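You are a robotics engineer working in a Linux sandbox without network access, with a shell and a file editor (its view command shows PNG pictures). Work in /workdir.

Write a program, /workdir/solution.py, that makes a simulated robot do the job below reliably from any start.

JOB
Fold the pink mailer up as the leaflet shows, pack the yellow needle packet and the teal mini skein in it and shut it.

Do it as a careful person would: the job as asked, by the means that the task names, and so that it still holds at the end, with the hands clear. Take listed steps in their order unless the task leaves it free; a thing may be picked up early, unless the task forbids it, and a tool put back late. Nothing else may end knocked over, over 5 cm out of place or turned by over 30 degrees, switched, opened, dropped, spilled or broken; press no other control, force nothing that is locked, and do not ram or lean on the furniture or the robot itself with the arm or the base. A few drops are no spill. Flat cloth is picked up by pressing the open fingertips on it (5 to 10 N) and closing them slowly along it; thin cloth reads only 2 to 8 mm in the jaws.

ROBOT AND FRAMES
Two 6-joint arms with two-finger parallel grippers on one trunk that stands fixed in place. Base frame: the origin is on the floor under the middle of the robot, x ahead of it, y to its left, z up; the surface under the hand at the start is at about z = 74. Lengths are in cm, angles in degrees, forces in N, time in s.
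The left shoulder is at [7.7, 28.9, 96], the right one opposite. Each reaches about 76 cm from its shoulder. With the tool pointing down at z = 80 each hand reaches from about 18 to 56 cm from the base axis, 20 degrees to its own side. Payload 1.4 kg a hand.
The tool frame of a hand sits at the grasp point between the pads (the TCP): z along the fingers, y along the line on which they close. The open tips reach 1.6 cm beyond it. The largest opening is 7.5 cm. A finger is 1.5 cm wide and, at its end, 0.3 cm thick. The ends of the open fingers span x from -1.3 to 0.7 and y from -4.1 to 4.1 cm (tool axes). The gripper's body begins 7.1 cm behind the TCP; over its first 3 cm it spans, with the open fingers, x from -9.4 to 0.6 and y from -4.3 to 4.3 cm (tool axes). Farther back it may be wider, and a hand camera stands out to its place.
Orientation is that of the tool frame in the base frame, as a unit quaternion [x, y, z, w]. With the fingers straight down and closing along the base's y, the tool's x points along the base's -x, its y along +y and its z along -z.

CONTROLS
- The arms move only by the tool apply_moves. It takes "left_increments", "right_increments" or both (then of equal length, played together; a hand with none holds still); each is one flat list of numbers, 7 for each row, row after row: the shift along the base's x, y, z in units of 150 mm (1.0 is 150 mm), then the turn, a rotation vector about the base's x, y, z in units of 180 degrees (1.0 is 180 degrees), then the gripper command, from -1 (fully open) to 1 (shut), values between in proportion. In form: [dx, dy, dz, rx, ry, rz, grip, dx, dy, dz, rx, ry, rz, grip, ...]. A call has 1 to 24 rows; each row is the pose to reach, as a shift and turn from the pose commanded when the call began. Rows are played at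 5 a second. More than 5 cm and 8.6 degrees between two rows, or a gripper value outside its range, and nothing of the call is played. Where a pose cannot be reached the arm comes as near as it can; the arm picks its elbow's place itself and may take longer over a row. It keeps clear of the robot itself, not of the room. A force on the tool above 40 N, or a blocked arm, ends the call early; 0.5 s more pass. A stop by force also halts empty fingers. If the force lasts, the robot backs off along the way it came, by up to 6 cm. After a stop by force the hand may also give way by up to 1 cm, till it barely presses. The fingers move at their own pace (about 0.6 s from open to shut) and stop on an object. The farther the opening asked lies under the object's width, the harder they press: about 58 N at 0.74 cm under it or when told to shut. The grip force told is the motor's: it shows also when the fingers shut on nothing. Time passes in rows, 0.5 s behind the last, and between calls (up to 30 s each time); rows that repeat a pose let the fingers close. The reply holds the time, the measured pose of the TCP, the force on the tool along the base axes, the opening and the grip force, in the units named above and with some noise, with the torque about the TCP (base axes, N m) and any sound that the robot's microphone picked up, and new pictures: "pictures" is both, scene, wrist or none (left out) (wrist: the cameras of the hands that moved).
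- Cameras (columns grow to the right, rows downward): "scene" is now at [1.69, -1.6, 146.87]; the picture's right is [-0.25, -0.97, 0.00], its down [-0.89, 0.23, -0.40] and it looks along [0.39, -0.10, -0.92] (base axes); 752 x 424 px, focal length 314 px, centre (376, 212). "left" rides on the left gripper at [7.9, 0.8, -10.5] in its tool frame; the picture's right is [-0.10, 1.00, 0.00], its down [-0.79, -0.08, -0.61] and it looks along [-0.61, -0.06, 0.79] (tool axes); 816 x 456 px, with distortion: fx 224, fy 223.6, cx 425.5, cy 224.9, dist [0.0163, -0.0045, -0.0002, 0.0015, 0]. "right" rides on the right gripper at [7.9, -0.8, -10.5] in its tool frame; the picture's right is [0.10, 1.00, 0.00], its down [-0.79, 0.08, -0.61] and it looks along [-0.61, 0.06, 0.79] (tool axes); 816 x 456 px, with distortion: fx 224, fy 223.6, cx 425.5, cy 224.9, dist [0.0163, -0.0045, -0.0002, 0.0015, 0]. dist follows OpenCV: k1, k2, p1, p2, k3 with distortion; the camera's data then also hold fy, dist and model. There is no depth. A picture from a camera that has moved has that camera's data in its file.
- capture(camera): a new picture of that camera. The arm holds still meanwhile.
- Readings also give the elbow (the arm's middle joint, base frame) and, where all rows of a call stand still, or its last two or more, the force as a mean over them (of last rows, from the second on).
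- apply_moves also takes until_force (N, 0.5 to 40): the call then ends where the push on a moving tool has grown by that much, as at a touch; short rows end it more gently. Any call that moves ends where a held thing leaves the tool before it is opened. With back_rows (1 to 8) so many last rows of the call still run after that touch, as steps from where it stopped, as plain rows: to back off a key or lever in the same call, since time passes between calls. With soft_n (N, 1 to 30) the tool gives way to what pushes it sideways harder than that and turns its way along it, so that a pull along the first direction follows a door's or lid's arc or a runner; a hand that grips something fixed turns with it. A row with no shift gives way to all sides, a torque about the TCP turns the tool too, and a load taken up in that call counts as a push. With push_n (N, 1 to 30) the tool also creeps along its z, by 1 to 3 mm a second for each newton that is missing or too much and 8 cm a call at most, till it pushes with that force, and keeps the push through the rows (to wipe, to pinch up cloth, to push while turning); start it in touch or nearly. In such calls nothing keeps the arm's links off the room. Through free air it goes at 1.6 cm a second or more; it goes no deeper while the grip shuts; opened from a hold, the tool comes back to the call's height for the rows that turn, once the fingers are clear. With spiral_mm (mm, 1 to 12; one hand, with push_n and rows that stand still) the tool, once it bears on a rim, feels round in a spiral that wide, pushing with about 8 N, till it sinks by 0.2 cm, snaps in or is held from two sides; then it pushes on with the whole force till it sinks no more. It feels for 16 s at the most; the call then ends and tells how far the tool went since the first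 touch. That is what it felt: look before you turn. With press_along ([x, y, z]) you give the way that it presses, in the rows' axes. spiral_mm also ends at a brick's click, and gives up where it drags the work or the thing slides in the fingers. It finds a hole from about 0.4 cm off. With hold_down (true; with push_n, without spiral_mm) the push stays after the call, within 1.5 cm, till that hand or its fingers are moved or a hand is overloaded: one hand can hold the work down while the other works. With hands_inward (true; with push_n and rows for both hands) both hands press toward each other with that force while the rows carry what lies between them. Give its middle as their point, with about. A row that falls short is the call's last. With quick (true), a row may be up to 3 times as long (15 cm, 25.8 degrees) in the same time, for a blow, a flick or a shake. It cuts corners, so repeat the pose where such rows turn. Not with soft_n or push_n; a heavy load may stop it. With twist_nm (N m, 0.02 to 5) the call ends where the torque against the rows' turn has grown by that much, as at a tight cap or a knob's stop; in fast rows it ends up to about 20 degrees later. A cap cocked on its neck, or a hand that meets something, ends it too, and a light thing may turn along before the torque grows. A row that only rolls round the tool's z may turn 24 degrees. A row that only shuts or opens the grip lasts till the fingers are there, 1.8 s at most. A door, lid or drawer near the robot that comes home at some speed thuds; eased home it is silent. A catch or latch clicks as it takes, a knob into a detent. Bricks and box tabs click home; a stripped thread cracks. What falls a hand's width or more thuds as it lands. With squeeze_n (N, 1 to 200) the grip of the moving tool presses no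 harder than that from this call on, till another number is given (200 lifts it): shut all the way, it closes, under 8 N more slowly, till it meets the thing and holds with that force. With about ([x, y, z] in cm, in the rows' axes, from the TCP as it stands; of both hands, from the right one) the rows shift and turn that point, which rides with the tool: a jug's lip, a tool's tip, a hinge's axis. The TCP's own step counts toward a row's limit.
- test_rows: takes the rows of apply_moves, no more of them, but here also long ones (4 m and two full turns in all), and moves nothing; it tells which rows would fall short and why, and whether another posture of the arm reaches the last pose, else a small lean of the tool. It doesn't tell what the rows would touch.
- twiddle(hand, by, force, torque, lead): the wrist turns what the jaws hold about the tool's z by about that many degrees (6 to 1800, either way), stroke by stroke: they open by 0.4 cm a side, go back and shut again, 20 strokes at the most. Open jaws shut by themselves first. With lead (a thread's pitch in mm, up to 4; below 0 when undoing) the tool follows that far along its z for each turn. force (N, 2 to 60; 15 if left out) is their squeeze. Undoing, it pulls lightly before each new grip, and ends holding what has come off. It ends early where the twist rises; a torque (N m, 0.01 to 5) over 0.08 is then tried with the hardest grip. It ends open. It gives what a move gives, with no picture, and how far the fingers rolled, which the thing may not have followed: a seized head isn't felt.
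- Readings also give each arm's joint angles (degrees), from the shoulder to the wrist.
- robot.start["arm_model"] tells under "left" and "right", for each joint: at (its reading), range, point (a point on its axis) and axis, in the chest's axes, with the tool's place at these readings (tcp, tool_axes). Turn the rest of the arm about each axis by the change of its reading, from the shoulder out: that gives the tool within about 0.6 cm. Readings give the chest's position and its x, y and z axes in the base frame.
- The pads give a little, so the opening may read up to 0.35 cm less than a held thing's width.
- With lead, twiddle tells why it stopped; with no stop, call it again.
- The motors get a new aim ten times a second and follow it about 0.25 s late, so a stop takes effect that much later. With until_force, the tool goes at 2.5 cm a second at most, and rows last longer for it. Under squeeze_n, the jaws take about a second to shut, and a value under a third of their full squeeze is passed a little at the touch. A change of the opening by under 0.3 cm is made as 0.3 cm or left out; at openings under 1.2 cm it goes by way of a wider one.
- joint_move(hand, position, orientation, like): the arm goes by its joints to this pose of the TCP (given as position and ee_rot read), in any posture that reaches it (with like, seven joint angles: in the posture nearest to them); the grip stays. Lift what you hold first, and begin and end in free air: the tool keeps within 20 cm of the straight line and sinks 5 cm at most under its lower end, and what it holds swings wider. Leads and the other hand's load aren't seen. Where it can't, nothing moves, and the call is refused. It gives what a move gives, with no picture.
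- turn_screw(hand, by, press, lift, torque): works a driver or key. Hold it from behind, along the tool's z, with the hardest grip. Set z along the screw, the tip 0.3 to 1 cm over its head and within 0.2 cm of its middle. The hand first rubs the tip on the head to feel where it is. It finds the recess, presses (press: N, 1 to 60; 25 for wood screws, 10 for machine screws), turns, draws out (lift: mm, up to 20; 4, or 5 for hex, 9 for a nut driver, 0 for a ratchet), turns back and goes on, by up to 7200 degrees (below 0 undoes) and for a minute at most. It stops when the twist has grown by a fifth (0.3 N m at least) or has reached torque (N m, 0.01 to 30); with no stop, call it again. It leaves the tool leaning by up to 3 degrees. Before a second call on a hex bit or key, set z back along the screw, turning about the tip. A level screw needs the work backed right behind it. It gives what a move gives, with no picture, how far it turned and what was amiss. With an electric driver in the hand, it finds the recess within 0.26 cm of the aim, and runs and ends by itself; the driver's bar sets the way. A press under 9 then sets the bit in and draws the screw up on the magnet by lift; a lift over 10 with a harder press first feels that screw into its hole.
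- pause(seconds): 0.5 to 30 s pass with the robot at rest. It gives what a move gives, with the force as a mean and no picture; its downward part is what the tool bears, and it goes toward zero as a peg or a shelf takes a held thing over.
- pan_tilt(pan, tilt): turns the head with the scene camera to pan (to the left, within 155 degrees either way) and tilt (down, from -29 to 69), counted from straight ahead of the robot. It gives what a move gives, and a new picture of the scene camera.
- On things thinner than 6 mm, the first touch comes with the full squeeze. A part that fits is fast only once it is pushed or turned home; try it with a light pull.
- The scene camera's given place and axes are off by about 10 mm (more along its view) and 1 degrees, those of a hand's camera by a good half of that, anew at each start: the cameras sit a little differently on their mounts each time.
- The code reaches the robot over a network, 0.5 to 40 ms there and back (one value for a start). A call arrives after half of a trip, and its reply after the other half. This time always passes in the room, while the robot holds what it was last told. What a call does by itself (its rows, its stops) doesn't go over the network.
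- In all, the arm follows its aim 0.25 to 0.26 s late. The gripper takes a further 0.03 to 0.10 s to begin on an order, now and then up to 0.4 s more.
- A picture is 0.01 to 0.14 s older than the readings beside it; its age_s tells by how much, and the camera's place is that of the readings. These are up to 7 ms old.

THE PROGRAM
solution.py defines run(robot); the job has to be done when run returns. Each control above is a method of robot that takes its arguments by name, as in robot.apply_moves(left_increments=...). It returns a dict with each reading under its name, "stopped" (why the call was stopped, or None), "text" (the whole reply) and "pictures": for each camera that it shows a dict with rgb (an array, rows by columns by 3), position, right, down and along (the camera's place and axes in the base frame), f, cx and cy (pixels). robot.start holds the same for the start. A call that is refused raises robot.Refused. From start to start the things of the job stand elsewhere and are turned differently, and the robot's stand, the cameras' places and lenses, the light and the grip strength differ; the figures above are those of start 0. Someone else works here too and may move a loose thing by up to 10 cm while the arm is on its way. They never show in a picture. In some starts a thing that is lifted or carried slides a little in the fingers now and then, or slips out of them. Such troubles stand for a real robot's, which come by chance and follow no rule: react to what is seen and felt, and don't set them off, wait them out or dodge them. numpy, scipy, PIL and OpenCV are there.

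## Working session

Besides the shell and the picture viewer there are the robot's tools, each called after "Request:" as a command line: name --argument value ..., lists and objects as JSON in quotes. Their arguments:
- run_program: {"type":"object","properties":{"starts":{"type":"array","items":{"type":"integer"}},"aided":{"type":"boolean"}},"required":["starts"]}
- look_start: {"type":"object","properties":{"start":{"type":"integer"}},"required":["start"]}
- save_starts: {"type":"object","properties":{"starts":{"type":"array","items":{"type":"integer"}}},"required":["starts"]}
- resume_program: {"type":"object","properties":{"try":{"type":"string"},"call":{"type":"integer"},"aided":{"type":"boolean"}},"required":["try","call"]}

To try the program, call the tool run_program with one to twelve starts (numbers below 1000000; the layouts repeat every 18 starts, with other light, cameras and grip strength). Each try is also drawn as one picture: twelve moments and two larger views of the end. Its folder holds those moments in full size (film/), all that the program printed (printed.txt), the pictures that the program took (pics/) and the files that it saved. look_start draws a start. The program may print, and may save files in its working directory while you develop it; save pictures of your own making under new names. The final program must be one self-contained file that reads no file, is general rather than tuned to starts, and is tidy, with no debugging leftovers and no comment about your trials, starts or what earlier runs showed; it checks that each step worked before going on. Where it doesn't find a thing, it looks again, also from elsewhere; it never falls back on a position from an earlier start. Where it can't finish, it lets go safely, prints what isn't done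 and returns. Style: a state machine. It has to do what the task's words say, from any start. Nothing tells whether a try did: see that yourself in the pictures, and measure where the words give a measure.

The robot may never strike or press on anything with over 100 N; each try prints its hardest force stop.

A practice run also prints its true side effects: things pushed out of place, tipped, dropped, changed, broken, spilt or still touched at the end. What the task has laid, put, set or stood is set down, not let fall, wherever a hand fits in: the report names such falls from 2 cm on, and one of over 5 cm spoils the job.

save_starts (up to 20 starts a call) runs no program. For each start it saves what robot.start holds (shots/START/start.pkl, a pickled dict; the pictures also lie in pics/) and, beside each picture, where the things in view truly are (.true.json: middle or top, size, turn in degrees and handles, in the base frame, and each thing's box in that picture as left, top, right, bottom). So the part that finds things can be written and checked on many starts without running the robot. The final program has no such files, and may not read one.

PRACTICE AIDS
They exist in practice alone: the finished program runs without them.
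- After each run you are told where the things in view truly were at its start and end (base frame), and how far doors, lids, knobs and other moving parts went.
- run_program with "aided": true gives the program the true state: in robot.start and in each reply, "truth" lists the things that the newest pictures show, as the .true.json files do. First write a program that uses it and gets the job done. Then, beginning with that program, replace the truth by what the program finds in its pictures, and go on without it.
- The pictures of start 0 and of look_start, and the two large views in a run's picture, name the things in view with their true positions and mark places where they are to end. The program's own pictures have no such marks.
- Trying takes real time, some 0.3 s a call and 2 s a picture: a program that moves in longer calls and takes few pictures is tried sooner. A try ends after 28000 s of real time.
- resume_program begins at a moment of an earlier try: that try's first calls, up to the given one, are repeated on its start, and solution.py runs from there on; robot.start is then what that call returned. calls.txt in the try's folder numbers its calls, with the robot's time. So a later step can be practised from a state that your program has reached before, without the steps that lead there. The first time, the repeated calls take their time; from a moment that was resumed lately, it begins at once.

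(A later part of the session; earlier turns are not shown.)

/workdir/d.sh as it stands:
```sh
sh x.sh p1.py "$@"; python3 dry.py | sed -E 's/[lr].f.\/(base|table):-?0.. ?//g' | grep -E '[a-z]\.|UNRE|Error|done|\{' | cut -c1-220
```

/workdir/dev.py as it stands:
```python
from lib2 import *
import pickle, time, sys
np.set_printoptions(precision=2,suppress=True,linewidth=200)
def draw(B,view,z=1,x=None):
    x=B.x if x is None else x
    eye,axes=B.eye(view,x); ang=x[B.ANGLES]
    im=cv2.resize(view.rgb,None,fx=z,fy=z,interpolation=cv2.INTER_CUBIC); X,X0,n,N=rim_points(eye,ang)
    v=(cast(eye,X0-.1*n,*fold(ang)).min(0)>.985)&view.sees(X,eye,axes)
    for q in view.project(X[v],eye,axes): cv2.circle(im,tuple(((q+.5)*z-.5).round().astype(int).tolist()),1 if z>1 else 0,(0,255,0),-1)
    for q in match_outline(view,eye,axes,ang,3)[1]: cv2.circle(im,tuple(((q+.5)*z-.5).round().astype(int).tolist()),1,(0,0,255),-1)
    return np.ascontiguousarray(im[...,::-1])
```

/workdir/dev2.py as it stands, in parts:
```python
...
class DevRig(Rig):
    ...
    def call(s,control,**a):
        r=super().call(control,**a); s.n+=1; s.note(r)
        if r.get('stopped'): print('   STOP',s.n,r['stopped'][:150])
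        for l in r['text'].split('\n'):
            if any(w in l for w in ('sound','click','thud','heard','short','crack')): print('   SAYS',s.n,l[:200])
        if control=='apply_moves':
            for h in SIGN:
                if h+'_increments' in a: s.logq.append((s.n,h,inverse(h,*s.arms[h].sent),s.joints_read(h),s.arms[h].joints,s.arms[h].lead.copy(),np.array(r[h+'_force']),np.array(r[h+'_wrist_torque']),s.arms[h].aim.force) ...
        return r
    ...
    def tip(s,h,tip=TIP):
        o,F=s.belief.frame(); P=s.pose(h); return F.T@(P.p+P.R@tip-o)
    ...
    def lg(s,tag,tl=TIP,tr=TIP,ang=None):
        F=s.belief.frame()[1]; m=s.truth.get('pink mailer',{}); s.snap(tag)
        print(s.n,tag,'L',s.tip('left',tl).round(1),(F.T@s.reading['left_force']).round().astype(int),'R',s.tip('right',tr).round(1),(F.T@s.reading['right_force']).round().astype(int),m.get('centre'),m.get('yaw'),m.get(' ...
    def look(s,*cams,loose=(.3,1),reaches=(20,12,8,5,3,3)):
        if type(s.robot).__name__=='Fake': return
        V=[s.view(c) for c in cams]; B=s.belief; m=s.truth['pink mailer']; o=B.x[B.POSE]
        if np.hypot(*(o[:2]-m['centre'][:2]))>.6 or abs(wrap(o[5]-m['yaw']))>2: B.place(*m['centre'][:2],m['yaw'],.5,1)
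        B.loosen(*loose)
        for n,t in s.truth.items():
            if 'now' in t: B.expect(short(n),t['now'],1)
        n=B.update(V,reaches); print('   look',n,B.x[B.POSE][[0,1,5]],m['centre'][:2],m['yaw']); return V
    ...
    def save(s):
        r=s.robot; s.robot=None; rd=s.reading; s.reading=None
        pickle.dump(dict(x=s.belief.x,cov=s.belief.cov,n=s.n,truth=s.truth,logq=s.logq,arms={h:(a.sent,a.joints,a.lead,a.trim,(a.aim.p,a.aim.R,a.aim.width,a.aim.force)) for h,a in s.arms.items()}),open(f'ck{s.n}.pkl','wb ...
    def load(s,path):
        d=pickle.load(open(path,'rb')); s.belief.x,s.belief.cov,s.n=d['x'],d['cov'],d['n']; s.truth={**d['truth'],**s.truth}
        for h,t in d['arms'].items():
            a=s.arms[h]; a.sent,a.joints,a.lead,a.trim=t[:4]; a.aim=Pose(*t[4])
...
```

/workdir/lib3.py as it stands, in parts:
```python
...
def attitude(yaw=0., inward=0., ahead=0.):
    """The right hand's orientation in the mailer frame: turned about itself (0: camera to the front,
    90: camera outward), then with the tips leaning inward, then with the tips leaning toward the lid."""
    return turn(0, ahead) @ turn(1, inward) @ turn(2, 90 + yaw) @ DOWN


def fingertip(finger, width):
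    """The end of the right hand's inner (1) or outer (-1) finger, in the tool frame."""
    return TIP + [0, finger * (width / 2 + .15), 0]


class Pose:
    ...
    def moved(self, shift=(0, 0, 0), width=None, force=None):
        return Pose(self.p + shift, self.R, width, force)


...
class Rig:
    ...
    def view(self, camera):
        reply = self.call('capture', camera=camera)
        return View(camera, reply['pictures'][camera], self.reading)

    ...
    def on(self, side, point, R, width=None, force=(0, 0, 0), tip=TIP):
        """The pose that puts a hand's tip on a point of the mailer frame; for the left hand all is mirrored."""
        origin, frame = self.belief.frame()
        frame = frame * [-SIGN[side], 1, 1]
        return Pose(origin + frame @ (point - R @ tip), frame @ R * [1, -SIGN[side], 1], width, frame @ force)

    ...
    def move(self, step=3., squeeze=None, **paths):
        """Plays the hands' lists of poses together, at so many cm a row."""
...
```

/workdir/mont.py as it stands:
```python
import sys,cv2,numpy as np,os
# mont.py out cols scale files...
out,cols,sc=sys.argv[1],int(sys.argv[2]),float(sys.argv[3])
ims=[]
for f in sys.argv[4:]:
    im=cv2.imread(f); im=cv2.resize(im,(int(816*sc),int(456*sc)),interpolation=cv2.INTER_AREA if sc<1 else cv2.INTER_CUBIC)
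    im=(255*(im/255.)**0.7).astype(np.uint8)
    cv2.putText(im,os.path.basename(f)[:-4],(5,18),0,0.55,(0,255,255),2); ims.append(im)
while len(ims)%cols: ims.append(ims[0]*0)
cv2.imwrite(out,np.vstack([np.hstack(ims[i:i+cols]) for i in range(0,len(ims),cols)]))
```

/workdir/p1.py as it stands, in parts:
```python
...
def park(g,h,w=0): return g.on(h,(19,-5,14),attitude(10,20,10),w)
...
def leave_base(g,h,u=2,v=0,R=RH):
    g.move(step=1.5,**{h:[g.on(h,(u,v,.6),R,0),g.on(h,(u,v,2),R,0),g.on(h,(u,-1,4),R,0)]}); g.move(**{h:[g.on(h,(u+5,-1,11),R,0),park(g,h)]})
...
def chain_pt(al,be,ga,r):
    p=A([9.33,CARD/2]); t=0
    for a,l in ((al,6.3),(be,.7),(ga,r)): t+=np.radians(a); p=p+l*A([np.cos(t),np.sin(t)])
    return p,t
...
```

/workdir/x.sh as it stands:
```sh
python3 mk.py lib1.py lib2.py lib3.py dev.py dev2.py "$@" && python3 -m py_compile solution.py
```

Request:
resume_program --try "036_start6" --call 204 --aided true

```text
start 6: the program ran to its end; ended at 433 s after 29 calls; force stops 0; side effects: kit box is still touched; picture: runs/040_start6/film.png
truly, at the start (base frame, cm): pink mailer middle [42.3, -0.2, 74.1], turned -72.0 degrees; yellow needle packet middle [32.3, -41.0, 74.8], turned -42.0 degrees; pink mailer inside top [42.7, -0.1, 74.3], turned -72.0 degrees; teal mini skein middle [47.6, 26.1, 75.7], turned -33.0 degrees; pink mailer left front ear middle [30.3, 8.1, 74.1], turned to -0.0 degrees (shut 90.0, open 0.0); pink mailer right front ear middle [37.4, -14.0, 74.1], turned to -0.0 degrees (shut 90.0, open 0.0); pink mailer left outer wall middle [38.5, 11.7, 74.1], turned to -0.0 degrees (shut 90.0, open 0.0); pink mailer left wall top middle [37.4, 15.0, 74.1], turned to 0.0 degrees (shut 90.0, open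 0.0); pink mailer left inner wall middle [36.4, 18.3, 74.1], turned to 0.0 degrees (shut 90.0, open 0.0); pink mailer front wall middle [33.8, -3.0, 74.1], turned to 0.0 degrees (shut 90.0, open 0.0); pink mailer right outer wall middle [46.2, -12.1, 74.1], turned to -0.0 degrees (shut 90.0, open 0.0); pink mailer right wall top middle [47.3, -15.4, 74.1], turned to 0.0 degrees (shut 90.0, open 0.0); pink mailer right inner wall middle [48.3, -18.7, 74.1], turned to 0.0 degrees (shut 90.0, open 0.0); pink mailer left back ear middle [47.3, 13.6, 74.1], turned to 0.0 degrees (shut 90.0, open 0.0); pink mailer back wall middle [51.0, 2.6, 74.1], turned to -0.0 degrees (shut 90.0, open 0.0); pink mailer right back ear middle [54.4, -8.5, 74.1], turned to 0.0 degrees (shut 90.0, open 0.0)
truly, at the end (base frame, cm): pink mailer middle [44.2, -0.3, 74.1], turned -87.0 degrees; yellow needle packet middle [32.3, -41.0, 74.8], turned -42.0 degrees; pink mailer inside top [44.6, -0.3, 74.3], turned -87.0 degrees; teal mini skein middle [43.3, 24.4, 75.8], turned -55.0 degrees; pink mailer right inner wall middle [44.7, -10.4, 80.6], turned to 66.0 degrees (shut 90.0, open 0.0); pink mailer left front ear middle [40.2, 8.8, 77.5], turned to 84.6 degrees (shut 90.0, open 0.0); pink mailer left back ear middle [47.5, 9.2, 77.5], turned to 82.9 degrees (shut 90.0, open 0.0); pink mailer front wall middle [38.0, -0.6, 77.3], turned to 83.3 degrees (shut 90.0, open 0.0); pink mailer right wall top middle [44.9, -13.4, 79.4], turned to 46.9 degrees (shut 90.0, open 0.0); pink mailer right front ear middle [41.0, -9.7, 77.5], turned to 84.5 degrees (shut 90.0, open 0.0); pink mailer back wall middle [50.6, 0.0, 77.3], turned to 82.3 degrees (shut 90.0, open 0.0); pink mailer left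 outer wall middle [43.6, 12.2, 74.1], turned to 0.0 degrees (shut 90.0, open 0.0); pink mailer right outer wall middle [44.8, -11.6, 76.6], turned to 51.6 degrees (shut 90.0, open 0.0); pink mailer right lid wing middle [51.9, -10.4, 86.2], turned to 13.3 degrees (shut 90.0, open 0.0); pink mailer left wall top middle [43.5, 15.7, 74.2], turned to 0.0 degrees (shut 90.0, open 0.0); pink mailer lid middle [51.9, 0.1, 86.1], turned to -1.3 degrees (shut 90.0, open 0.0)
truly, parts that move: pink mailer left front ear turns from 90 (shut) to 0 (open) degrees: -0 at the start, -0 to 84.8 on the way, 84.6 at the end; pink mailer right front ear turns from 90 (shut) to 0 (open) degrees: -0 at the start, -0 to 90 on the way, 84.5 at the end; pink mailer left outer wall turns from 90 (shut) to 0 (open) degrees: -0 at the start, -0 to 0.1 on the way, 0 at the end; pink mailer left wall top turns from 90 (shut) to 0 (open) degrees: 0 at the start, 0 to 0 on the way, 0 at the end; pink mailer left inner wall turns from 90 (shut) to 0 (open) degrees: 0 at the start, 0 to 0 on the way, 0 at the end; pink mailer front wall turns from 90 (shut) to 0 (open) degrees: 0 at the start, 0 to 83.6 on the way, 83.3 at the end; pink mailer right outer wall turns from 90 (shut) to 0 (open) degrees: -0 at the start, -0 to 90.4 on the way, 51.6 at the end; pink mailer right wall top turns from 90 (shut) to 0 (open) degrees: 0 at the start, 0 to 79.5 on the way, 46.9 at the end
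206 w1.8 [ 7.6  -0.45  2.23] [1.2, 0.3, 0.7] 1.86 0.1 89.7 73.9 96.4 [7.58 0.34]
   STOP 207 stopped in row 2 (right hand): the held thing left the tool; the commanded pose is now the measured one
207 w1.2 [ 8.41 -0.41  2.24] [-0.8, 0.0, 3.9] 1.02 4.1 90.3 68.8 109.8 [8.52 0.3 ]
208  [ 8.42 -0.41  2.25] [-0.5, 0.1, 0.6] 1.02 4.4 90.2 68.8 109.9 [8.53 0.3 ]
209 w1.8 [ 7.68 -0.47  2.26] [0.2, -0.7, 2.0] 1.77 0.7 89.3 69.7 100.9 [7.63 0.39]
   STOP 210 stopped in row 2 (right hand): the held thing left the tool; the commanded pose is now the measured one
210 w1.1 [ 8.46 -0.46  2.3 ] [1.3, 0.1, -0.6] 0.96 2.8 90.0 69.4 110.6 [8.67 0.29]
211  [ 8.41 -0.37  2.35] [0.1, -0.2, 2.1] 1.05 3.9 90.4 68.7 109.6 [8.49 0.3 ]
212 w1.8 [ 7.62 -0.34  2.24] [-1.7, -2.5, 1.8] 1.8 1.2 89.7 68.3 101.6 [7.56 0.41]
213 w1.0 [ 8.42 -0.21  2.2 ] [0.3, -0.3, -0.9] 0.9 14.3 90.3 68.5 111.5 [8.68 0.3 ]
214  [ 8.32 -0.29  2.22] [2.1, -1.0, -1.1] 0.93 5.0 90.2 68.7 111.3 [8.68 0.3 ]
215 w1.8 [ 7.58 -0.29  2.24] [-1.2, -1.6, 0.2] 1.83 0.8 89.3 67.4 102.4 [7.55 0.44]
216 w0.92 [ 8.39 -0.22  2.31] [1.9, 1.0, -0.3] 0.93 4.4 90.0 68.5 111.5 [8.68 0.3 ]
217  [ 8.39 -0.24  2.31] [1.9, 0.3, -1.5] 0.93 4.5 90.0 68.5 111.5 [8.68 0.3 ]
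218 w1.8 [ 7.48 -0.23  2.32] [-0.4, -1.6, 2.0] 1.86 0.7 89.2 67.4 101.8 [7.49 0.45]
219 open [ 6.57 -0.3   2.3 ] [1.0, 1.9, -1.1] 3.97 0.6 88.5 64.2 92.8 [6.22 0.94]
   look 80 [ 44.09  -0.28 -87.4 ] [44.2, -0.3] -87.0
221 up L [-3.1 -0.3  0.7] [-1  0  0] R [ 8.3 -0.4  9.4] [ 0  0 -1] [44.2, -0.3, 74.1] -87.0 0 back=82 front=83 LBE=83 LFE=85 lid=-1 RBE=89 RFE=85 RI=66 RW=13 RO=52 RT=47
saved 221
2 1.95 0.1; 1.2 1.15 0.0; 2 1.95 0.1; 1.1 1.05 0.1; 2 1.95 0.2; 1 0.9 0.0; 2 2.01 0.0; 0.9 0.81 0.1; 2 2.01 0.0; 0.7 0.62 0.0; 2 2.01 0.1; 0.4 0.47 0.0;
```

```bash
cd /workdir && cat > e28.py <<'E'
def run(robot):
    g=DevRig(robot); g.load('/workdir/runs/036_start6/ck204.pkl'); h='right'
    def say(tag):
        t=lambda n:g.truth['right '+n].get('now',0); a,b,c=t('outer wall'),t('wall top'),t('inner wall'); p=chain_pt(a,b,c,6.4)[0]
        print(g.n,tag,g.tip(h).round(2),g.reading['right_force'],g.reading['right_grip_width'],g.reading['right_gripper_force'],a,b,c,p.round(2))
        if type(robot).__name__=='Fake': g.lg(tag,ang=dict(front=83,back=83,RW=14,RBE=90,RFE=90,LBE=83,LFE=84,RO=90,RT=90,RI=90))
    P=lambda w,z=2.8,f=0:g.on(h,(9.55,3,z),attitude(0,0,48),w,(0,0,-f),fingertip(-1,max(w,1)))
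    g.move(step=1,squeeze=200,**{h:P(3)}); say('tilted')
    g.move(step=.5,**{h:P(1.8)}); say('1.8'); g.move(step=1,**{h:P(.97)}); say('.97')
    for z in (2.3,1.9,1.6,1.3,1.0,.7,.4):
        g.move(step=.3,**{h:P(.97,z)}); say(f'z{z}')
        if g.reading['right_force'][2]>25: break
    g.view(h)
    g.move(step=.5,**{h:P(.97,z).moved(width=3)}); say('open'); g.move(**{h:P(1).moved((-3,0,7),3)}); g.look(h); g.lg('up'); g.save()
E
sh d.sh e28.py
```

```text
0 tilted r.f-/RFE:0.3 r.f-/RBE:0.3 r.f-/RO:-0.1 r.f-/RT:-0.1 l.f+/r.body:3.0
1 1.8 r.f-/RFE:0.3 r.f-/RBE:0.3 r.f-/RO:-0.1 r.f-/RT:-0.1
2 .97 r.f+/RFE:0.4 r.f+/RBE:0.4 r.f+/RT:0.1 r.f+/RI:0.1 r.f-/RFE:0.2 r.f-/RBE:0.2 r.f-/RO:-0.1 r.f-/RT:-0.1
3 z2.3 r.f+/RFE:0.4 r.f+/RBE:0.4 r.f+/RT:0.1 r.f+/RI:0.1 r.f-/RFE:0.2 r.f-/RBE:0.2 r.f-/RO:-0.1 r.f-/RT:-0.1 r.body/RO:0.4 r.body/RT:0.4 r.body/RI:0.4
4 z1.9 r.f+/RFE:0.4 r.f+/RBE:0.4 r.f+/RT:0.1 r.f+/RI:0.1 r.f-/RFE:0.2 r.f-/RBE:0.2 r.f-/RO:-0.1 r.f-/RT:-0.1 r.body/RFE:0.3 r.body/RO:0.1 r.body/RT:0.1 r.body/RI:0.2
5 z1.6 r.f+/RFE:0.4 r.f+/RBE:0.4 r.f+/RT:0.1 r.f+/RI:0.1 r.f-/RFE:0.2 r.f-/RBE:0.2 r.f-/RO:-0.1 r.f-/RT:-0.1 r.body/RFE:0.1 r.body/RO:-0.1 r.body/RT:-0.1 r.body/RI:-0.1
6 z1.3 r.f+/RFE:0.4 r.f+/RBE:0.4 r.f+/RT:0.1 r.f+/RI:0.1 r.f-/RFE:0.2 r.f-/RBE:0.2 r.f-/RO:-0.1 r.f-/RT:-0.1 r.body/RFE:-0.1 r.body/RO:-0.3 r.body/RT:-0.3 r.body/RI:-0.3
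7 z1.0 r.f+/RFE:0.4 r.f+/RBE:0.4 r.f+/RT:0.1 r.f+/RI:0.1 r.f-/RFE:0.2 r.f-/RBE:0.2 r.f-/RO:-0.1 r.f-/RT:-0.1 r.body/RFE:-0.3 r.body/RO:-0.5 r.body/RT:-0.5 r.body/RI:-0.5
8 z0.7 r.f+/RFE:0.4 r.f+/RBE:0.4 r.f+/RT:0.1 r.f+/RI:0.1 r.f-/RFE:0.2 r.f-/RBE:0.2 r.f-/RO:-0.1 r.f-/RT:-0.1 r.body/RFE:-0.5 r.body/RO:-0.7 r.body/RT:-0.7 r.body/RI:-0.7
9 z0.4 r.f+/RFE:0.4 r.f+/RBE:0.4 r.f+/RT:0.1 r.f+/RI:0.1 r.f-/RFE:0.2 r.f-/RBE:0.2 r.f-/RO:-0.1 r.f-/RT:-0.1 r.body/RFE:-0.8 r.body/RO:-0.9 r.body/RT:-0.9 r.body/RI:-0.9
10 open r.body/RFE:-0.8 r.body/RO:-0.9 r.body/RT:-0.9 r.body/RI:-0.9
dry done {}
```

Request:
resume_program --try "036_start6" --call 204 --aided true

```text
start 6: the program ran to its end; ended at 415 s after 14 calls; force stops 0; side effects: none; picture: runs/041_start6/film.png
truly, at the start (base frame, cm): pink mailer middle [42.3, -0.2, 74.1], turned -72.0 degrees; yellow needle packet middle [32.3, -41.0, 74.8], turned -42.0 degrees; pink mailer inside top [42.7, -0.1, 74.3], turned -72.0 degrees; teal mini skein middle [47.6, 26.1, 75.7], turned -33.0 degrees; pink mailer left front ear middle [30.3, 8.1, 74.1], turned to -0.0 degrees (shut 90.0, open 0.0); pink mailer right front ear middle [37.4, -14.0, 74.1], turned to -0.0 degrees (shut 90.0, open 0.0); pink mailer left outer wall middle [38.5, 11.7, 74.1], turned to -0.0 degrees (shut 90.0, open 0.0); pink mailer left wall top middle [37.4, 15.0, 74.1], turned to 0.0 degrees (shut 90.0, open 0.0); pink mailer left inner wall middle [36.4, 18.3, 74.1], turned to 0.0 degrees (shut 90.0, open 0.0); pink mailer front wall middle [33.8, -3.0, 74.1], turned to 0.0 degrees (shut 90.0, open 0.0); pink mailer right outer wall middle [46.2, -12.1, 74.1], turned to -0.0 degrees (shut 90.0, open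 0.0); pink mailer right wall top middle [47.3, -15.4, 74.1], turned to 0.0 degrees (shut 90.0, open 0.0); pink mailer right inner wall middle [48.3, -18.7, 74.1], turned to 0.0 degrees (shut 90.0, open 0.0); pink mailer left back ear middle [47.3, 13.6, 74.1], turned to 0.0 degrees (shut 90.0, open 0.0); pink mailer back wall middle [51.0, 2.6, 74.1], turned to -0.0 degrees (shut 90.0, open 0.0); pink mailer right back ear middle [54.4, -8.5, 74.1], turned to 0.0 degrees (shut 90.0, open 0.0)
truly, at the end (base frame, cm): pink mailer middle [45.2, 0.5, 74.1], turned -85.0 degrees; yellow needle packet middle [32.3, -41.0, 74.8], turned -42.0 degrees; pink mailer inside top [45.6, 0.5, 74.3], turned -85.0 degrees; teal mini skein middle [43.2, 25.4, 75.8], turned -45.0 degrees; pink mailer right wall top middle [46.0, -8.5, 80.6], turned to 69.5 degrees (shut 90.0, open 0.0); pink mailer front wall middle [39.0, -0.1, 77.3], turned to 83.4 degrees (shut 90.0, open 0.0); pink mailer left front ear middle [40.8, 9.4, 77.4], turned to 84.5 degrees (shut 90.0, open 0.0); pink mailer left back ear middle [48.1, 10.1, 77.5], turned to 82.8 degrees (shut 90.0, open 0.0); pink mailer right front ear middle [42.4, -8.8, 77.4], turned to 89.5 degrees (shut 90.0, open 0.0); pink mailer right inner wall middle [46.0, -8.1, 77.6], turned to 109.1 degrees (shut 90.0, open 0.0); pink mailer right outer wall middle [46.0, -8.8, 77.3], turned to 89.8 degrees (shut 90.0, open 0.0); pink mailer back wall middle [51.5, 1.0, 77.3], turned to 82.9 degrees (shut 90.0, open 0.0); pink mailer left outer wall middle [44.2, 12.9, 74.2], turned to 0.1 degrees (shut 90.0, open 0.0); pink mailer right lid wing middle [53.0, -9.4, 86.2], turned to 13.3 degrees (shut 90.0, open 0.0); pink mailer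 left wall top middle [43.9, 16.4, 74.2], turned to -0.1 degrees (shut 90.0, open 0.0); pink mailer lid middle [52.7, 1.1, 86.1], turned to -0.8 degrees (shut 90.0, open 0.0)
truly, parts that move: pink mailer left front ear turns from 90 (shut) to 0 (open) degrees: -0 at the start, -0 to 84.8 on the way, 84.5 at the end; pink mailer right front ear turns from 90 (shut) to 0 (open) degrees: -0 at the start, -0 to 90.4 on the way, 89.5 at the end; pink mailer left outer wall turns from 90 (shut) to 0 (open) degrees: -0 at the start, -0.7 to 0.1 on the way, 0.1 at the end; pink mailer left wall top turns from 90 (shut) to 0 (open) degrees: 0 at the start, -0.1 to 0 on the way, -0.1 at the end; pink mailer left inner wall turns from 90 (shut) to 0 (open) degrees: 0 at the start, 0 to 0 on the way, 0 at the end; pink mailer front wall turns from 90 (shut) to 0 (open) degrees: 0 at the start, 0 to 83.6 on the way, 83.4 at the end; pink mailer right outer wall turns from 90 (shut) to 0 (open) degrees: -0 at the start, -0 to 90.4 on the way, 89.8 at the end; pink mailer right wall top turns from 90 (shut) to 0 (open) degrees: 0 at the start, 0 to 79.5 on the way, 69.5 at the end
205 tilted [8.39 2.14 2.15] [-1.5, 0.1, 0.3] 2.88 1.6 89.4 76.3 84.2 [6.52 0.61]
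   STOP 206 stopped in row 2 (right hand): the held thing left the tool; the commanded pose is now the measured one
206 1.8 [8.97 2.32 2.22] [-0.6, 0.1, 1.8] 1.67 3.3 90.3 71.9 100.1 [7.77 0.32]
   STOP 207 stopped in row 1 (right hand): the held thing left the tool; the commanded pose is now the measured one
207 .97 [9.17 2.5  2.33] [0.5, -0.9, 0.1] 1.08 5.1 90.4 68.6 109.2 [8.43 0.3 ]
   STOP 208 stopped in row 2 (right hand): the held thing left the tool; the commanded pose is now the measured one
208 z2.3 [9.28 2.6  2.31] [-2.2, -2.0, 0.6] 0.9 17.3 90.3 68.2 111.8 [8.68 0.3 ]
209 z1.9 [8.65 3.21 2.16] [-2.0, -1.9, 4.5] 0.9 13.7 90.0 69.3 110.8 [8.69 0.29]
210 z1.6 [8.62 3.21 1.97] [-3.4, -1.7, 6.9] 0.9 14.5 90.2 69.0 111.0 [8.68 0.29]
211 z1.3 [8.46 3.56 2.04] [-1.5, -1.3, 9.9] 1.02 5.4 90.2 68.9 109.6 [8.51 0.3 ]
212 z1.0 [8.48 3.6  1.95] [-7.2, -4.2, 19.4] 1.02 5.0 90.2 69.0 109.6 [8.52 0.29]
213 z0.7 [8.25 4.03 2.01] [-8.1, -5.2, 24.4] 1.05 5.7 90.2 69.1 109.6 [8.53 0.29]
214 z0.4 [8.15 4.37 2.09] [-8.5, -5.4, 24.7] 1.05 6.3 90.2 69.1 109.5 [8.52 0.29]
216 open [7.38 4.79 2.34] [-5.3, 2.1, 14.7] 3.01 0.0 89.8 69.6 109.0 [8.52 0.29]
   look 48 [ 45.07   0.3  -85.07] [45.2, 0.5] -85.0
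218 up L [-2.6 -1.   0.8] [0 0 1] R [ 8.7 -1.2 10.1] [ 1  0 -1] [45.2, 0.5, 74.1] -85.0 0 back=83 front=83 LBE=83 LFE=84 lid=-1 RBE=89 RFE=90 RI=109 RW=13 RO=90 RT=70
saved 218
```

```bash
cd /workdir && tail -20 runs/041_start6/calls.txt | cut -c1-200; ls runs/041_start6/pics runs/041_start6/film
```

```text
199 388.0 s apply_moves
200 389.1 s apply_moves
201 390.2 s apply_moves
202 398.7 s pause
203 399.8 s apply_moves
204 400.9 s apply_moves
205 402.8 s apply_moves
206 404.2 s apply_moves
207 405.2 s apply_moves
208 405.8 s apply_moves
209 407.4 s apply_moves
210 408.6 s apply_moves
211 410.0 s apply_moves
212 410.7 s apply_moves
213 411.4 s apply_moves
214 412.1 s apply_moves
215 412.1 s capture
216 413.3 s apply_moves
217 414.6 s apply_moves
218 414.6 s capture
runs/041_start6/film:
00_400s.png
01_400s.png
02_400s.png
03_400s.png
04_400s.png
05_400s.png
06_415s.png
07_415s.png
08_415s.png
09_415s.png
10_415s.png
11_415s.png

runs/041_start6/pics:
266_right.json
266_right.png
269_right.json
269_right.png
```

View /workdir/runs/041_start6/film.png

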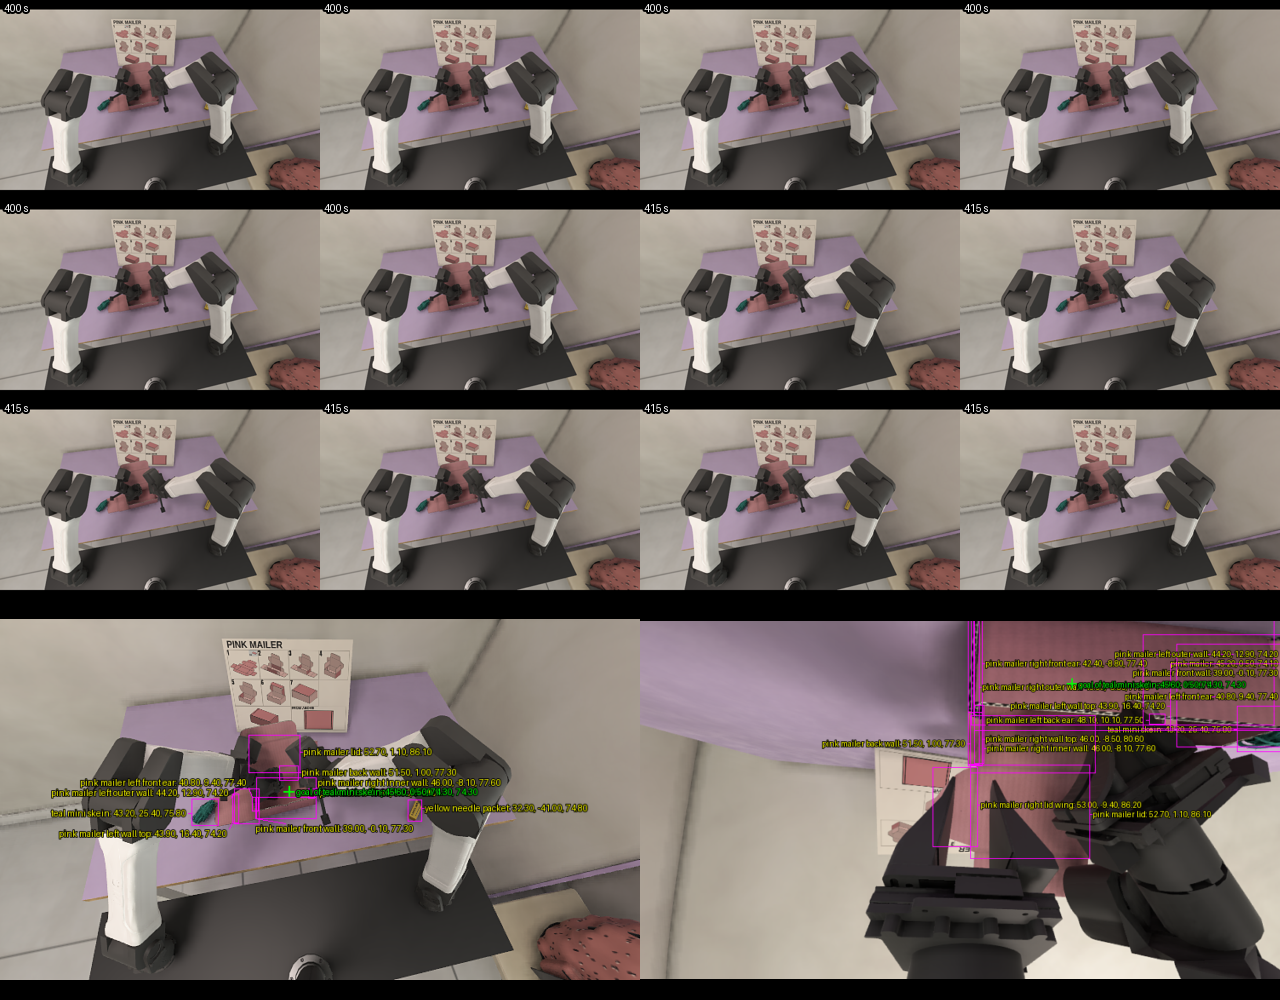

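```bash
cd /workdir && cat > e29.py <<'E'
def run(robot):
    g=DevRig(robot); g.load('/workdir/runs/041_start6/ck218.pkl'); h='right'
    g.lg('start',ang=dict(front=83,back=83,RW=14,RBE=90,RFE=90,LBE=83,LFE=84,RO=90,RT=69,RI=110))
    g.move(right=park(g,'right',7.5)); leave_base(g,'left',3,0)
    r=g.call('pause',seconds=20); print(r['text']); print(r.keys()); print([t for t in r['truth'] if 'inner' in t['name'] or t['name']=='pink mailer'])
    for a,p in (((90,0,10),(4,-1,7.5)),((-90,0,10),(6,-1,7.5)),((60,15,10),(0,-1,5))):
        g.move(left=g.on('left',(5,-2,12),attitude(*a),7.5)); g.move(left=g.on('left',p,attitude(*a),4)); g.view('left'); g.lg('look'); g.move(left=g.on('left',(5,-2,12),attitude(*a),7.5))
E
sh d.sh e29.py
```

```text
look {'left': (array([43.28,  6.27, 83.08]), array([ 31.  ,  30.38, 101.36,  38.32,  96.71, 126.65]))}
2 look l.q:[30, 32, 100, 40, 96, 124]
look {'left': (array([42.37,  5.2 , 87.58]), array([ 32.48,  26.32,  96.39,  45.72,  97.4 , 114.39]))}
dry done {}
```

Request:
resume_program --try "041_start6" --call 218 --aided true

```text
start 6: the program ran to its end; ended at 462 s after 17 calls; force stops 0; side effects: none; picture: runs/042_start6/film.png
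truly, at the start (base frame, cm): pink mailer middle [42.3, -0.2, 74.1], turned -72.0 degrees; yellow needle packet middle [32.3, -41.0, 74.8], turned -42.0 degrees; pink mailer inside top [42.7, -0.1, 74.3], turned -72.0 degrees; teal mini skein middle [47.6, 26.1, 75.7], turned -33.0 degrees; pink mailer left front ear middle [30.3, 8.1, 74.1], turned to -0.0 degrees (shut 90.0, open 0.0); pink mailer right front ear middle [37.4, -14.0, 74.1], turned to -0.0 degrees (shut 90.0, open 0.0); pink mailer left outer wall middle [38.5, 11.7, 74.1], turned to -0.0 degrees (shut 90.0, open 0.0); pink mailer left wall top middle [37.4, 15.0, 74.1], turned to 0.0 degrees (shut 90.0, open 0.0); pink mailer left inner wall middle [36.4, 18.3, 74.1], turned to 0.0 degrees (shut 90.0, open 0.0); pink mailer front wall middle [33.8, -3.0, 74.1], turned to 0.0 degrees (shut 90.0, open 0.0); pink mailer right outer wall middle [46.2, -12.1, 74.1], turned to -0.0 degrees (shut 90.0, open 0.0); pink mailer right wall top middle [47.3, -15.4, 74.1], turned to 0.0 degrees (shut 90.0, open 0.0); pink mailer right inner wall middle [48.3, -18.7, 74.1], turned to 0.0 degrees (shut 90.0, open 0.0); pink mailer left back ear middle [47.3, 13.6, 74.1], turned to 0.0 degrees (shut 90.0, open 0.0); pink mailer back wall middle [51.0, 2.6, 74.1], turned to -0.0 degrees (shut 90.0, open 0.0); pink mailer right back ear middle [54.4, -8.5, 74.1], turned to 0.0 degrees (shut 90.0, open 0.0)
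truly, at the end (base frame, cm): pink mailer middle [45.2, 0.5, 74.1], turned -85.0 degrees; yellow needle packet middle [32.3, -41.0, 74.8], turned -42.0 degrees; pink mailer inside top [45.6, 0.5, 74.3], turned -85.0 degrees; teal mini skein middle [43.2, 25.4, 75.8], turned -45.0 degrees; pink mailer left front ear middle [40.8, 9.4, 77.4], turned to 84.5 degrees (shut 90.0, open 0.0); pink mailer lid middle [52.7, 1.1, 86.1], turned to -0.8 degrees (shut 90.0, open 0.0); pink mailer left lid wing middle [51.8, 11.6, 86.2], turned to 0.0 degrees (shut 90.0, open 0.0); pink mailer front wall middle [39.0, -0.1, 77.3], turned to 83.4 degrees (shut 90.0, open 0.0); pink mailer left back ear middle [48.1, 10.1, 77.5], turned to 82.8 degrees (shut 90.0, open 0.0); pink mailer tuck flap middle [53.8, 1.2, 94.5], turned to 0.2 degrees (shut 90.0, open 0.0); pink mailer back wall middle [51.5, 1.0, 77.3], turned to 82.9 degrees (shut 90.0, open 0.0); pink mailer right wall top middle [46.0, -8.5, 80.6], turned to 69.5 degrees (shut 90.0, open 0.0); pink mailer left outer wall middle [44.2, 12.9, 74.2], turned to 0.1 degrees (shut 90.0, open 0.0); pink mailer right lid wing middle [53.0, -9.4, 86.2], turned to 13.3 degrees (shut 90.0, open 0.0); pink mailer right front ear middle [42.4, -8.8, 77.4], turned to 89.5 degrees (shut 90.0, open 0.0); pink mailer right outer wall middle [46.0, -8.8, 77.3], turned to 89.8 degrees (shut 90.0, open 0.0)
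truly, parts that move: pink mailer left front ear turns from 90 (shut) to 0 (open) degrees: -0 at the start, -0 to 84.8 on the way, 84.5 at the end; pink mailer right front ear turns from 90 (shut) to 0 (open) degrees: -0 at the start, -0 to 90.4 on the way, 89.5 at the end; pink mailer left outer wall turns from 90 (shut) to 0 (open) degrees: -0 at the start, -0.7 to 0.1 on the way, 0.1 at the end; pink mailer left wall top turns from 90 (shut) to 0 (open) degrees: 0 at the start, -0.1 to 0 on the way, -0.1 at the end; pink mailer left inner wall turns from 90 (shut) to 0 (open) degrees: 0 at the start, -0.1 to 0 on the way, -0.1 at the end; pink mailer front wall turns from 90 (shut) to 0 (open) degrees: 0 at the start, 0 to 83.6 on the way, 83.4 at the end; pink mailer right outer wall turns from 90 (shut) to 0 (open) degrees: -0 at the start, -0 to 90.4 on the way, 89.8 at the end; pink mailer right wall top turns from 90 (shut) to 0 (open) degrees: 0 at the start, 0 to 79.5 on the way, 69.5 at the end
start L [-2.5 -1.   0.7] [-1 -1  1] R [ 8.7 -1.2 10.1] [ 0  0 -1] [45.2, 0.5, 74.1] -85.0 0 back=83 front=83 LBE=83 LFE=84 lid=-1 RBE=89 RFE=90 RI=109 RW=13 RO=90 RT=70
time_s: 441.9
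left_position: [37.95, 19.11, 89.6]
left_ee_rot: [0.047, 0.98, -0.155, 0.12]
left_force: [0.9, -0.1, 0.1]
left_mean force: [0.14, 0.01, -0.21]
left_wrist_torque: [-0.06, -0.03, -0.02]
left_grip_width: 0.0
left_gripper_force: 41.3
left_joint angles: [10.3, 11.6, 0.0, 112.4, 39.6, 74.4, 7.1]
left_elbow: [13.2, 28.69, 121.87]
right_position: [41.71, -19.51, 89.77]
right_ee_rot: [-0.167, 0.967, 0.159, 0.112]
right_force: [-0.9, -0.3, -0.8]
right_mean force: [-0.76, -0.03, 0.01]
right_wrist_torque: [-0.02, -0.02, -0.02]
right_grip_width: 7.5
right_gripper_force: 0.1
right_joint angles: [9.2, 21.4, 0.0, 98.6, 46.8, 71.7, -8.2]
right_elbow: [17.51, -28.09, 120.6]
chest position: [0.0, -0.0, 96.01]
chest axes: [[1.0, 0.0, 0.0], [0.0, 1.0, 0.0], [0.0, 0.0, 1.0]]
head pan, tilt: [-11.0, 61.9]
dict_keys(['stopped', 'text', 'time_s', 'left_position', 'left_ee_rot', 'left_force', 'left_mean force', 'left_wrist_torque', 'left_grip_width', 'left_gripper_force', 'left_joint angles', 'left_elbow', 'right_position', 'right_ee_rot', 'right_force', 'right_mean force', 'right_wrist_torque', 'right_grip_width', 'right_gripper_force', 'right_joint angles', 'right_elbow', 'chest position', 'chest axes', 'head pan, tilt', 'truth', 'pictures'])
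[{'name': 'pink mailer', 'centre': [45.2, 0.5, 74.1], 'size': [18.6, 11.8, 0.3], 'yaw': -85.0, 'tilt': 0, 'foot_top_z': [74.0, 74.3]}, {'name': 'pink mailer left inner wall', 'centre': [43.6, 19.8, 74.2], 'handles': [[43.4, 22.1, 74.2]], 'moves': 'turns', 'axis': [1.0, 0.09, 0.0], 'pivot': [43.8, 16.7, 74.2], 'now': -0.1, 'shut_open': [90.0, 0.0]}, {'name': 'pink mailer right inner wall', 'centre': [46.0, -8.1, 77.6], 'handles': [[46.0, -8.1, 75.3]], 'moves': 'turns', 'axis': [-1.0, -0.09, 0.0], 'pivot': [46.0, -8.2, 80.7], 'now': 109.1, 'shut_open': [90.0, 0.0]}]
225 look L [-4.1 -1.1  7.6] [-2 -1  0] R [19.1 -4.9 14.1] [0 0 0] [45.2, 0.5, 74.1] -85.0 0 back=83 front=83 LBE=83 LFE=84 lid=-1 RBE=89 RFE=90 RI=109 RW=13 RO=90 RT=70
230 look L [-6.5 -2.   7.1] [-1  1  0] R [19.1 -4.9 14.1] [0 0 0] [45.2, 0.5, 74.1] -85.0 0 back=83 front=83 LBE=83 LFE=84 lid=-1 RBE=89 RFE=90 RI=109 RW=13 RO=90 RT=70
234 look L [ 0.1 -1.1  5.1] [-1 -2  0] R [19.1 -4.9 14.1] [1 0 1] [45.2, 0.5, 74.1] -85.0 0 back=83 front=83 LBE=83 LFE=84 lid=-1 RBE=90 RFE=90 RI=109 RW=13 RO=90 RT=70
```

```bash
cd /workdir && cat runs/042_start6/printed.txt | cut -c1-900; ls runs/042_start6/pics; python3 mont.py v/a.png 2 1 runs/042_start6/pics/*left.png
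```

```text
218 start L [-2.5 -1.   0.7] [-1 -1  1] R [ 8.7 -1.2 10.1] [ 0  0 -1] [45.2, 0.5, 74.1] -85.0 0 back=83 front=83 LBE=83 LFE=84 lid=-1 RBE=89 RFE=90 RI=109 RW=13 RO=90 RT=70
time_s: 441.9
left_position: [37.95, 19.11, 89.6]
left_ee_rot: [0.047, 0.98, -0.155, 0.12]
left_force: [0.9, -0.1, 0.1]
left_mean force: [0.14, 0.01, -0.21]
left_wrist_torque: [-0.06, -0.03, -0.02]
left_grip_width: 0.0
left_gripper_force: 41.3
left_joint angles: [10.3, 11.6, 0.0, 112.4, 39.6, 74.4, 7.1]
left_elbow: [13.2, 28.69, 121.87]
right_position: [41.71, -19.51, 89.77]
right_ee_rot: [-0.167, 0.967, 0.159, 0.112]
right_force: [-0.9, -0.3, -0.8]
right_mean force: [-0.76, -0.03, 0.01]
right_wrist_torque: [-0.02, -0.02, -0.02]
right_grip_width: 7.5
right_gripper_force: 0.1
right_joint angles: [9.2, 21.4, 0.0, 98.6, 46.8, 71.7, -8.2]
right_elbow: [17.51, -28.09, 120.6]
chest position: [0.0, -0.0, 96.01]
chest axes: [[1.0, 0.0, 0.0], [0.0, 1.0, 0.0], [0.0, 0.0, 1.0]]
head pan, tilt: [-11.0, 61.9]
dict_keys(['stopped', 'text', 'time_s', 'left_position', 'left_ee_rot', 'left_force', 'left_mean force', 'left_wrist_torque', 'left_grip_width', 'left_gripper_force', 'left_joint angles', 'left_elbow', 'right_position', 'right_ee_rot', 'right_force', 'right_mean force', 'right_wrist_torque', 'right_grip_width', 'right_gripper_force', 'right_joint angles', 'right_elbow', 'chest position', 'chest axes', 'head pan, tilt', 'truth', 'pictures'])
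[{'name': 'pink mailer', 'centre': [45.2, 0.5, 74.1], 'size': [18.6, 11.8, 0.3], 'yaw': -85.0, 'tilt': 0, 'foot_top_z': [74.0, 74.3]}, {'name': 'pink mailer left inner wall', 'centre': [43.6, 19.8, 74.2], 'handles': [[43.4, 22.1, 74.2]], 'moves': 'turns', 'axis': [1.0, 0.09, 0.0], 'pivot': [43.8, 16.7, 74.2], 'now': -0.1, 'shut_open': [90.0, 0.0]}, {'name': 'pink mailer right inner wall', 'centre': [46.0, -8.1, 77.6], 'handles': [[46.0, -8.1, 75.3]], 'moves': 'turns', 'axis': [-1.0, -0.09, 0.0], 'pivot': [46.0, -8.2, 80.7], 'now': 109.1, 'shut_open': [90.0, 0.0]}]
225 look L [-4.1 -1.1  7.6] [-2 -1  0] R [19.1 -4.9 14.1] [0 0 0] [45.2, 0.5, 74.1] -85.0 0 back=83 front=83 LBE=83 LFE=84 lid=-1 RBE=89 RFE=90 RI=109 RW=13 RO=90 RT=70
230 look L [-6.5 -2.   7.1] [-1  1  0] R [19.1 -4.9 14.1] [0 0 0] [45.2, 0.5, 74.1] -85.0 0 back=83 front=83 LBE=83 LFE=84 lid=-1 RBE=89 RFE=90 RI=109 RW=13 RO=90 RT=70
234 look L [ 0.1 -1.1  5.1] [-1 -2  0] R [19.1 -4.9 14.1] [1 0 1] [45.2, 0.5, 74.1] -85.0 0 back=83 front=83 LBE=83 LFE=84 lid=-1 RBE=90 RFE=90 RI=109 RW=13 RO=90 RT=70
270_right.json
270_right.png
279_left.json
279_left.png
284_left.json
284_left.png
288_left.json
288_left.png
```

View /workdir/v/a.png

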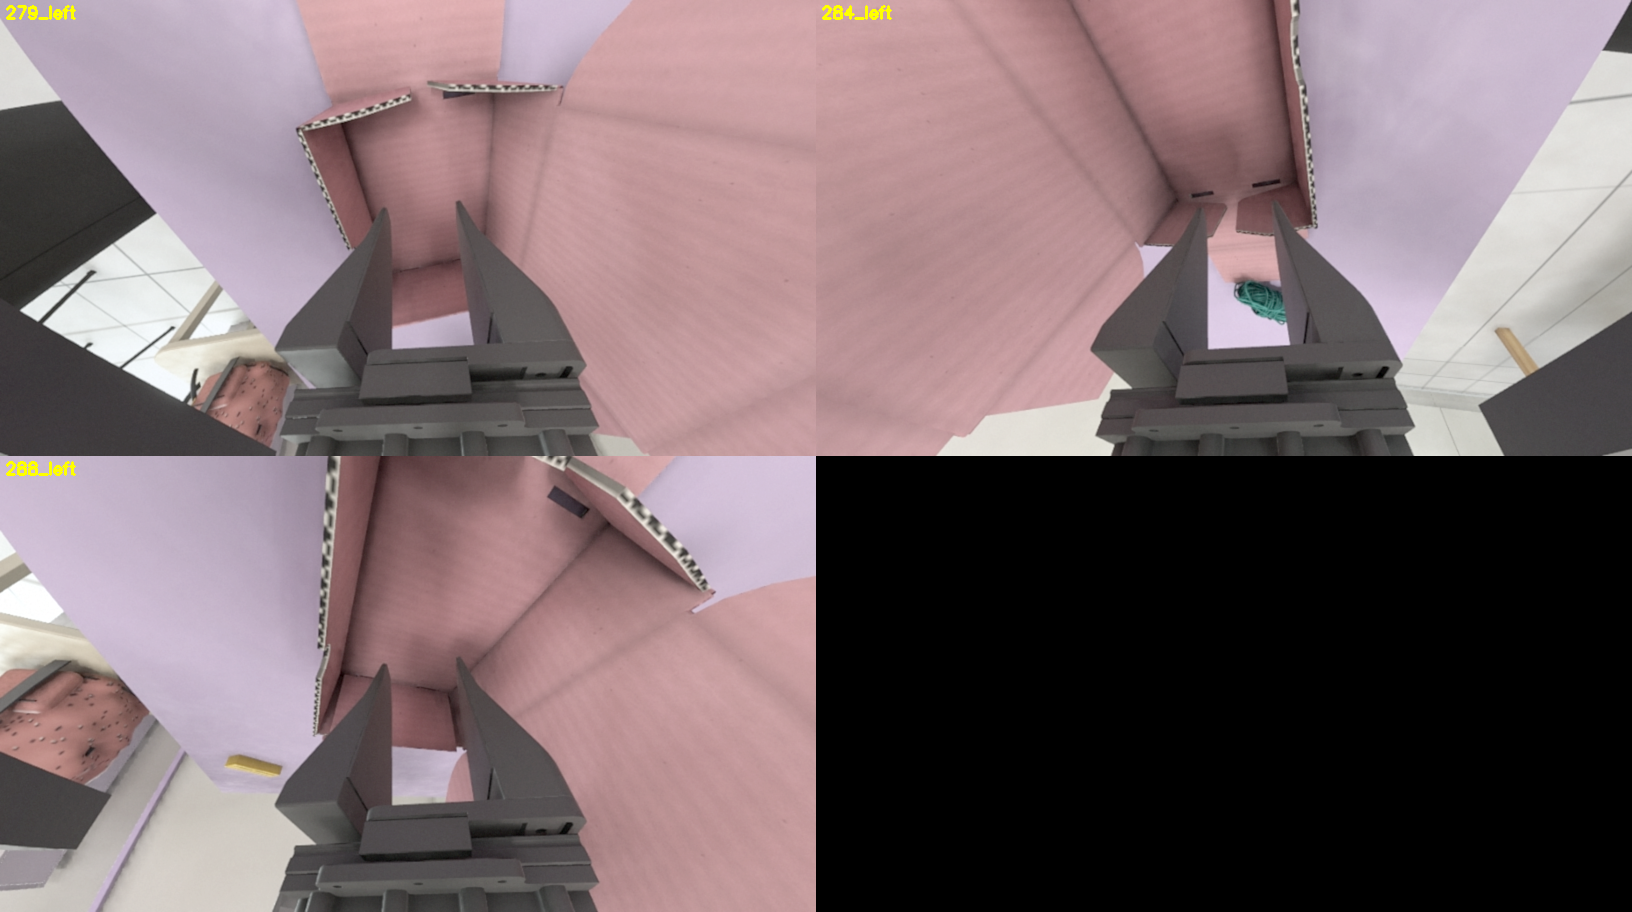

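```bash
cd /workdir && python3 - <<'E'
s=open('dev2.py').read()
s=s.replace("if any(w in l for w in ('sound','click','thud','heard','short','crack')): print","if l and not l.startswith(('left_','right_','time_s','chest','head pan','stopped in')) and control!='capture': print")
open('dev2.py','w').write(s)
E
cat > e28.py <<'E'
def run(robot):
    g=DevRig(robot); g.load('/workdir/runs/041_start6/ck218.pkl'); h='right'
    def say(tag):
        t=lambda n:g.truth['right '+n].get('now',0); a,b,c=t('outer wall'),t('wall top'),t('inner wall'); p=chain_pt(a,b,c,6.4)[0]
        print(g.n,tag,g.tip(h).round(2),g.reading['right_force'],g.reading['right_grip_width'],g.reading['right_gripper_force'],a,b,c,p.round(2))
    leave_base(g,'left',3,0); g.look(h)
    P=lambda w,z=2.8,f=0,fv=0:g.on(h,(9,3,z),attitude(0,0,48),w,(0,fv,-f))
    g.move(step=1,squeeze=200,**{h:[P(3,6),P(3)]}); say('tilted')
    g.move(step=.5,**{h:[P(3,2.1),P(3,2,12)]}); say('pressed')
    g.move(step=.5,**{h:P(3,2,20)}); say('pressed')
    g.move(step=3,**{h:P(0,2,20)}); say('shut'); g.call('pause',seconds=1); say('')
    g.move(step=3,**{h:P(1.3,2,20)}); say('1.3'); g.move(step=3,**{h:P(3,2,20)}); say('3')
    g.move(step=1,**{h:P(3,2.5)}); say('free'); g.move(**{h:P(3).moved((-3,0,7),3)}); g.look(h); g.lg('up'); g.save()
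E
sh x.sh p1.py e28.py
```

```text
(no output)
```

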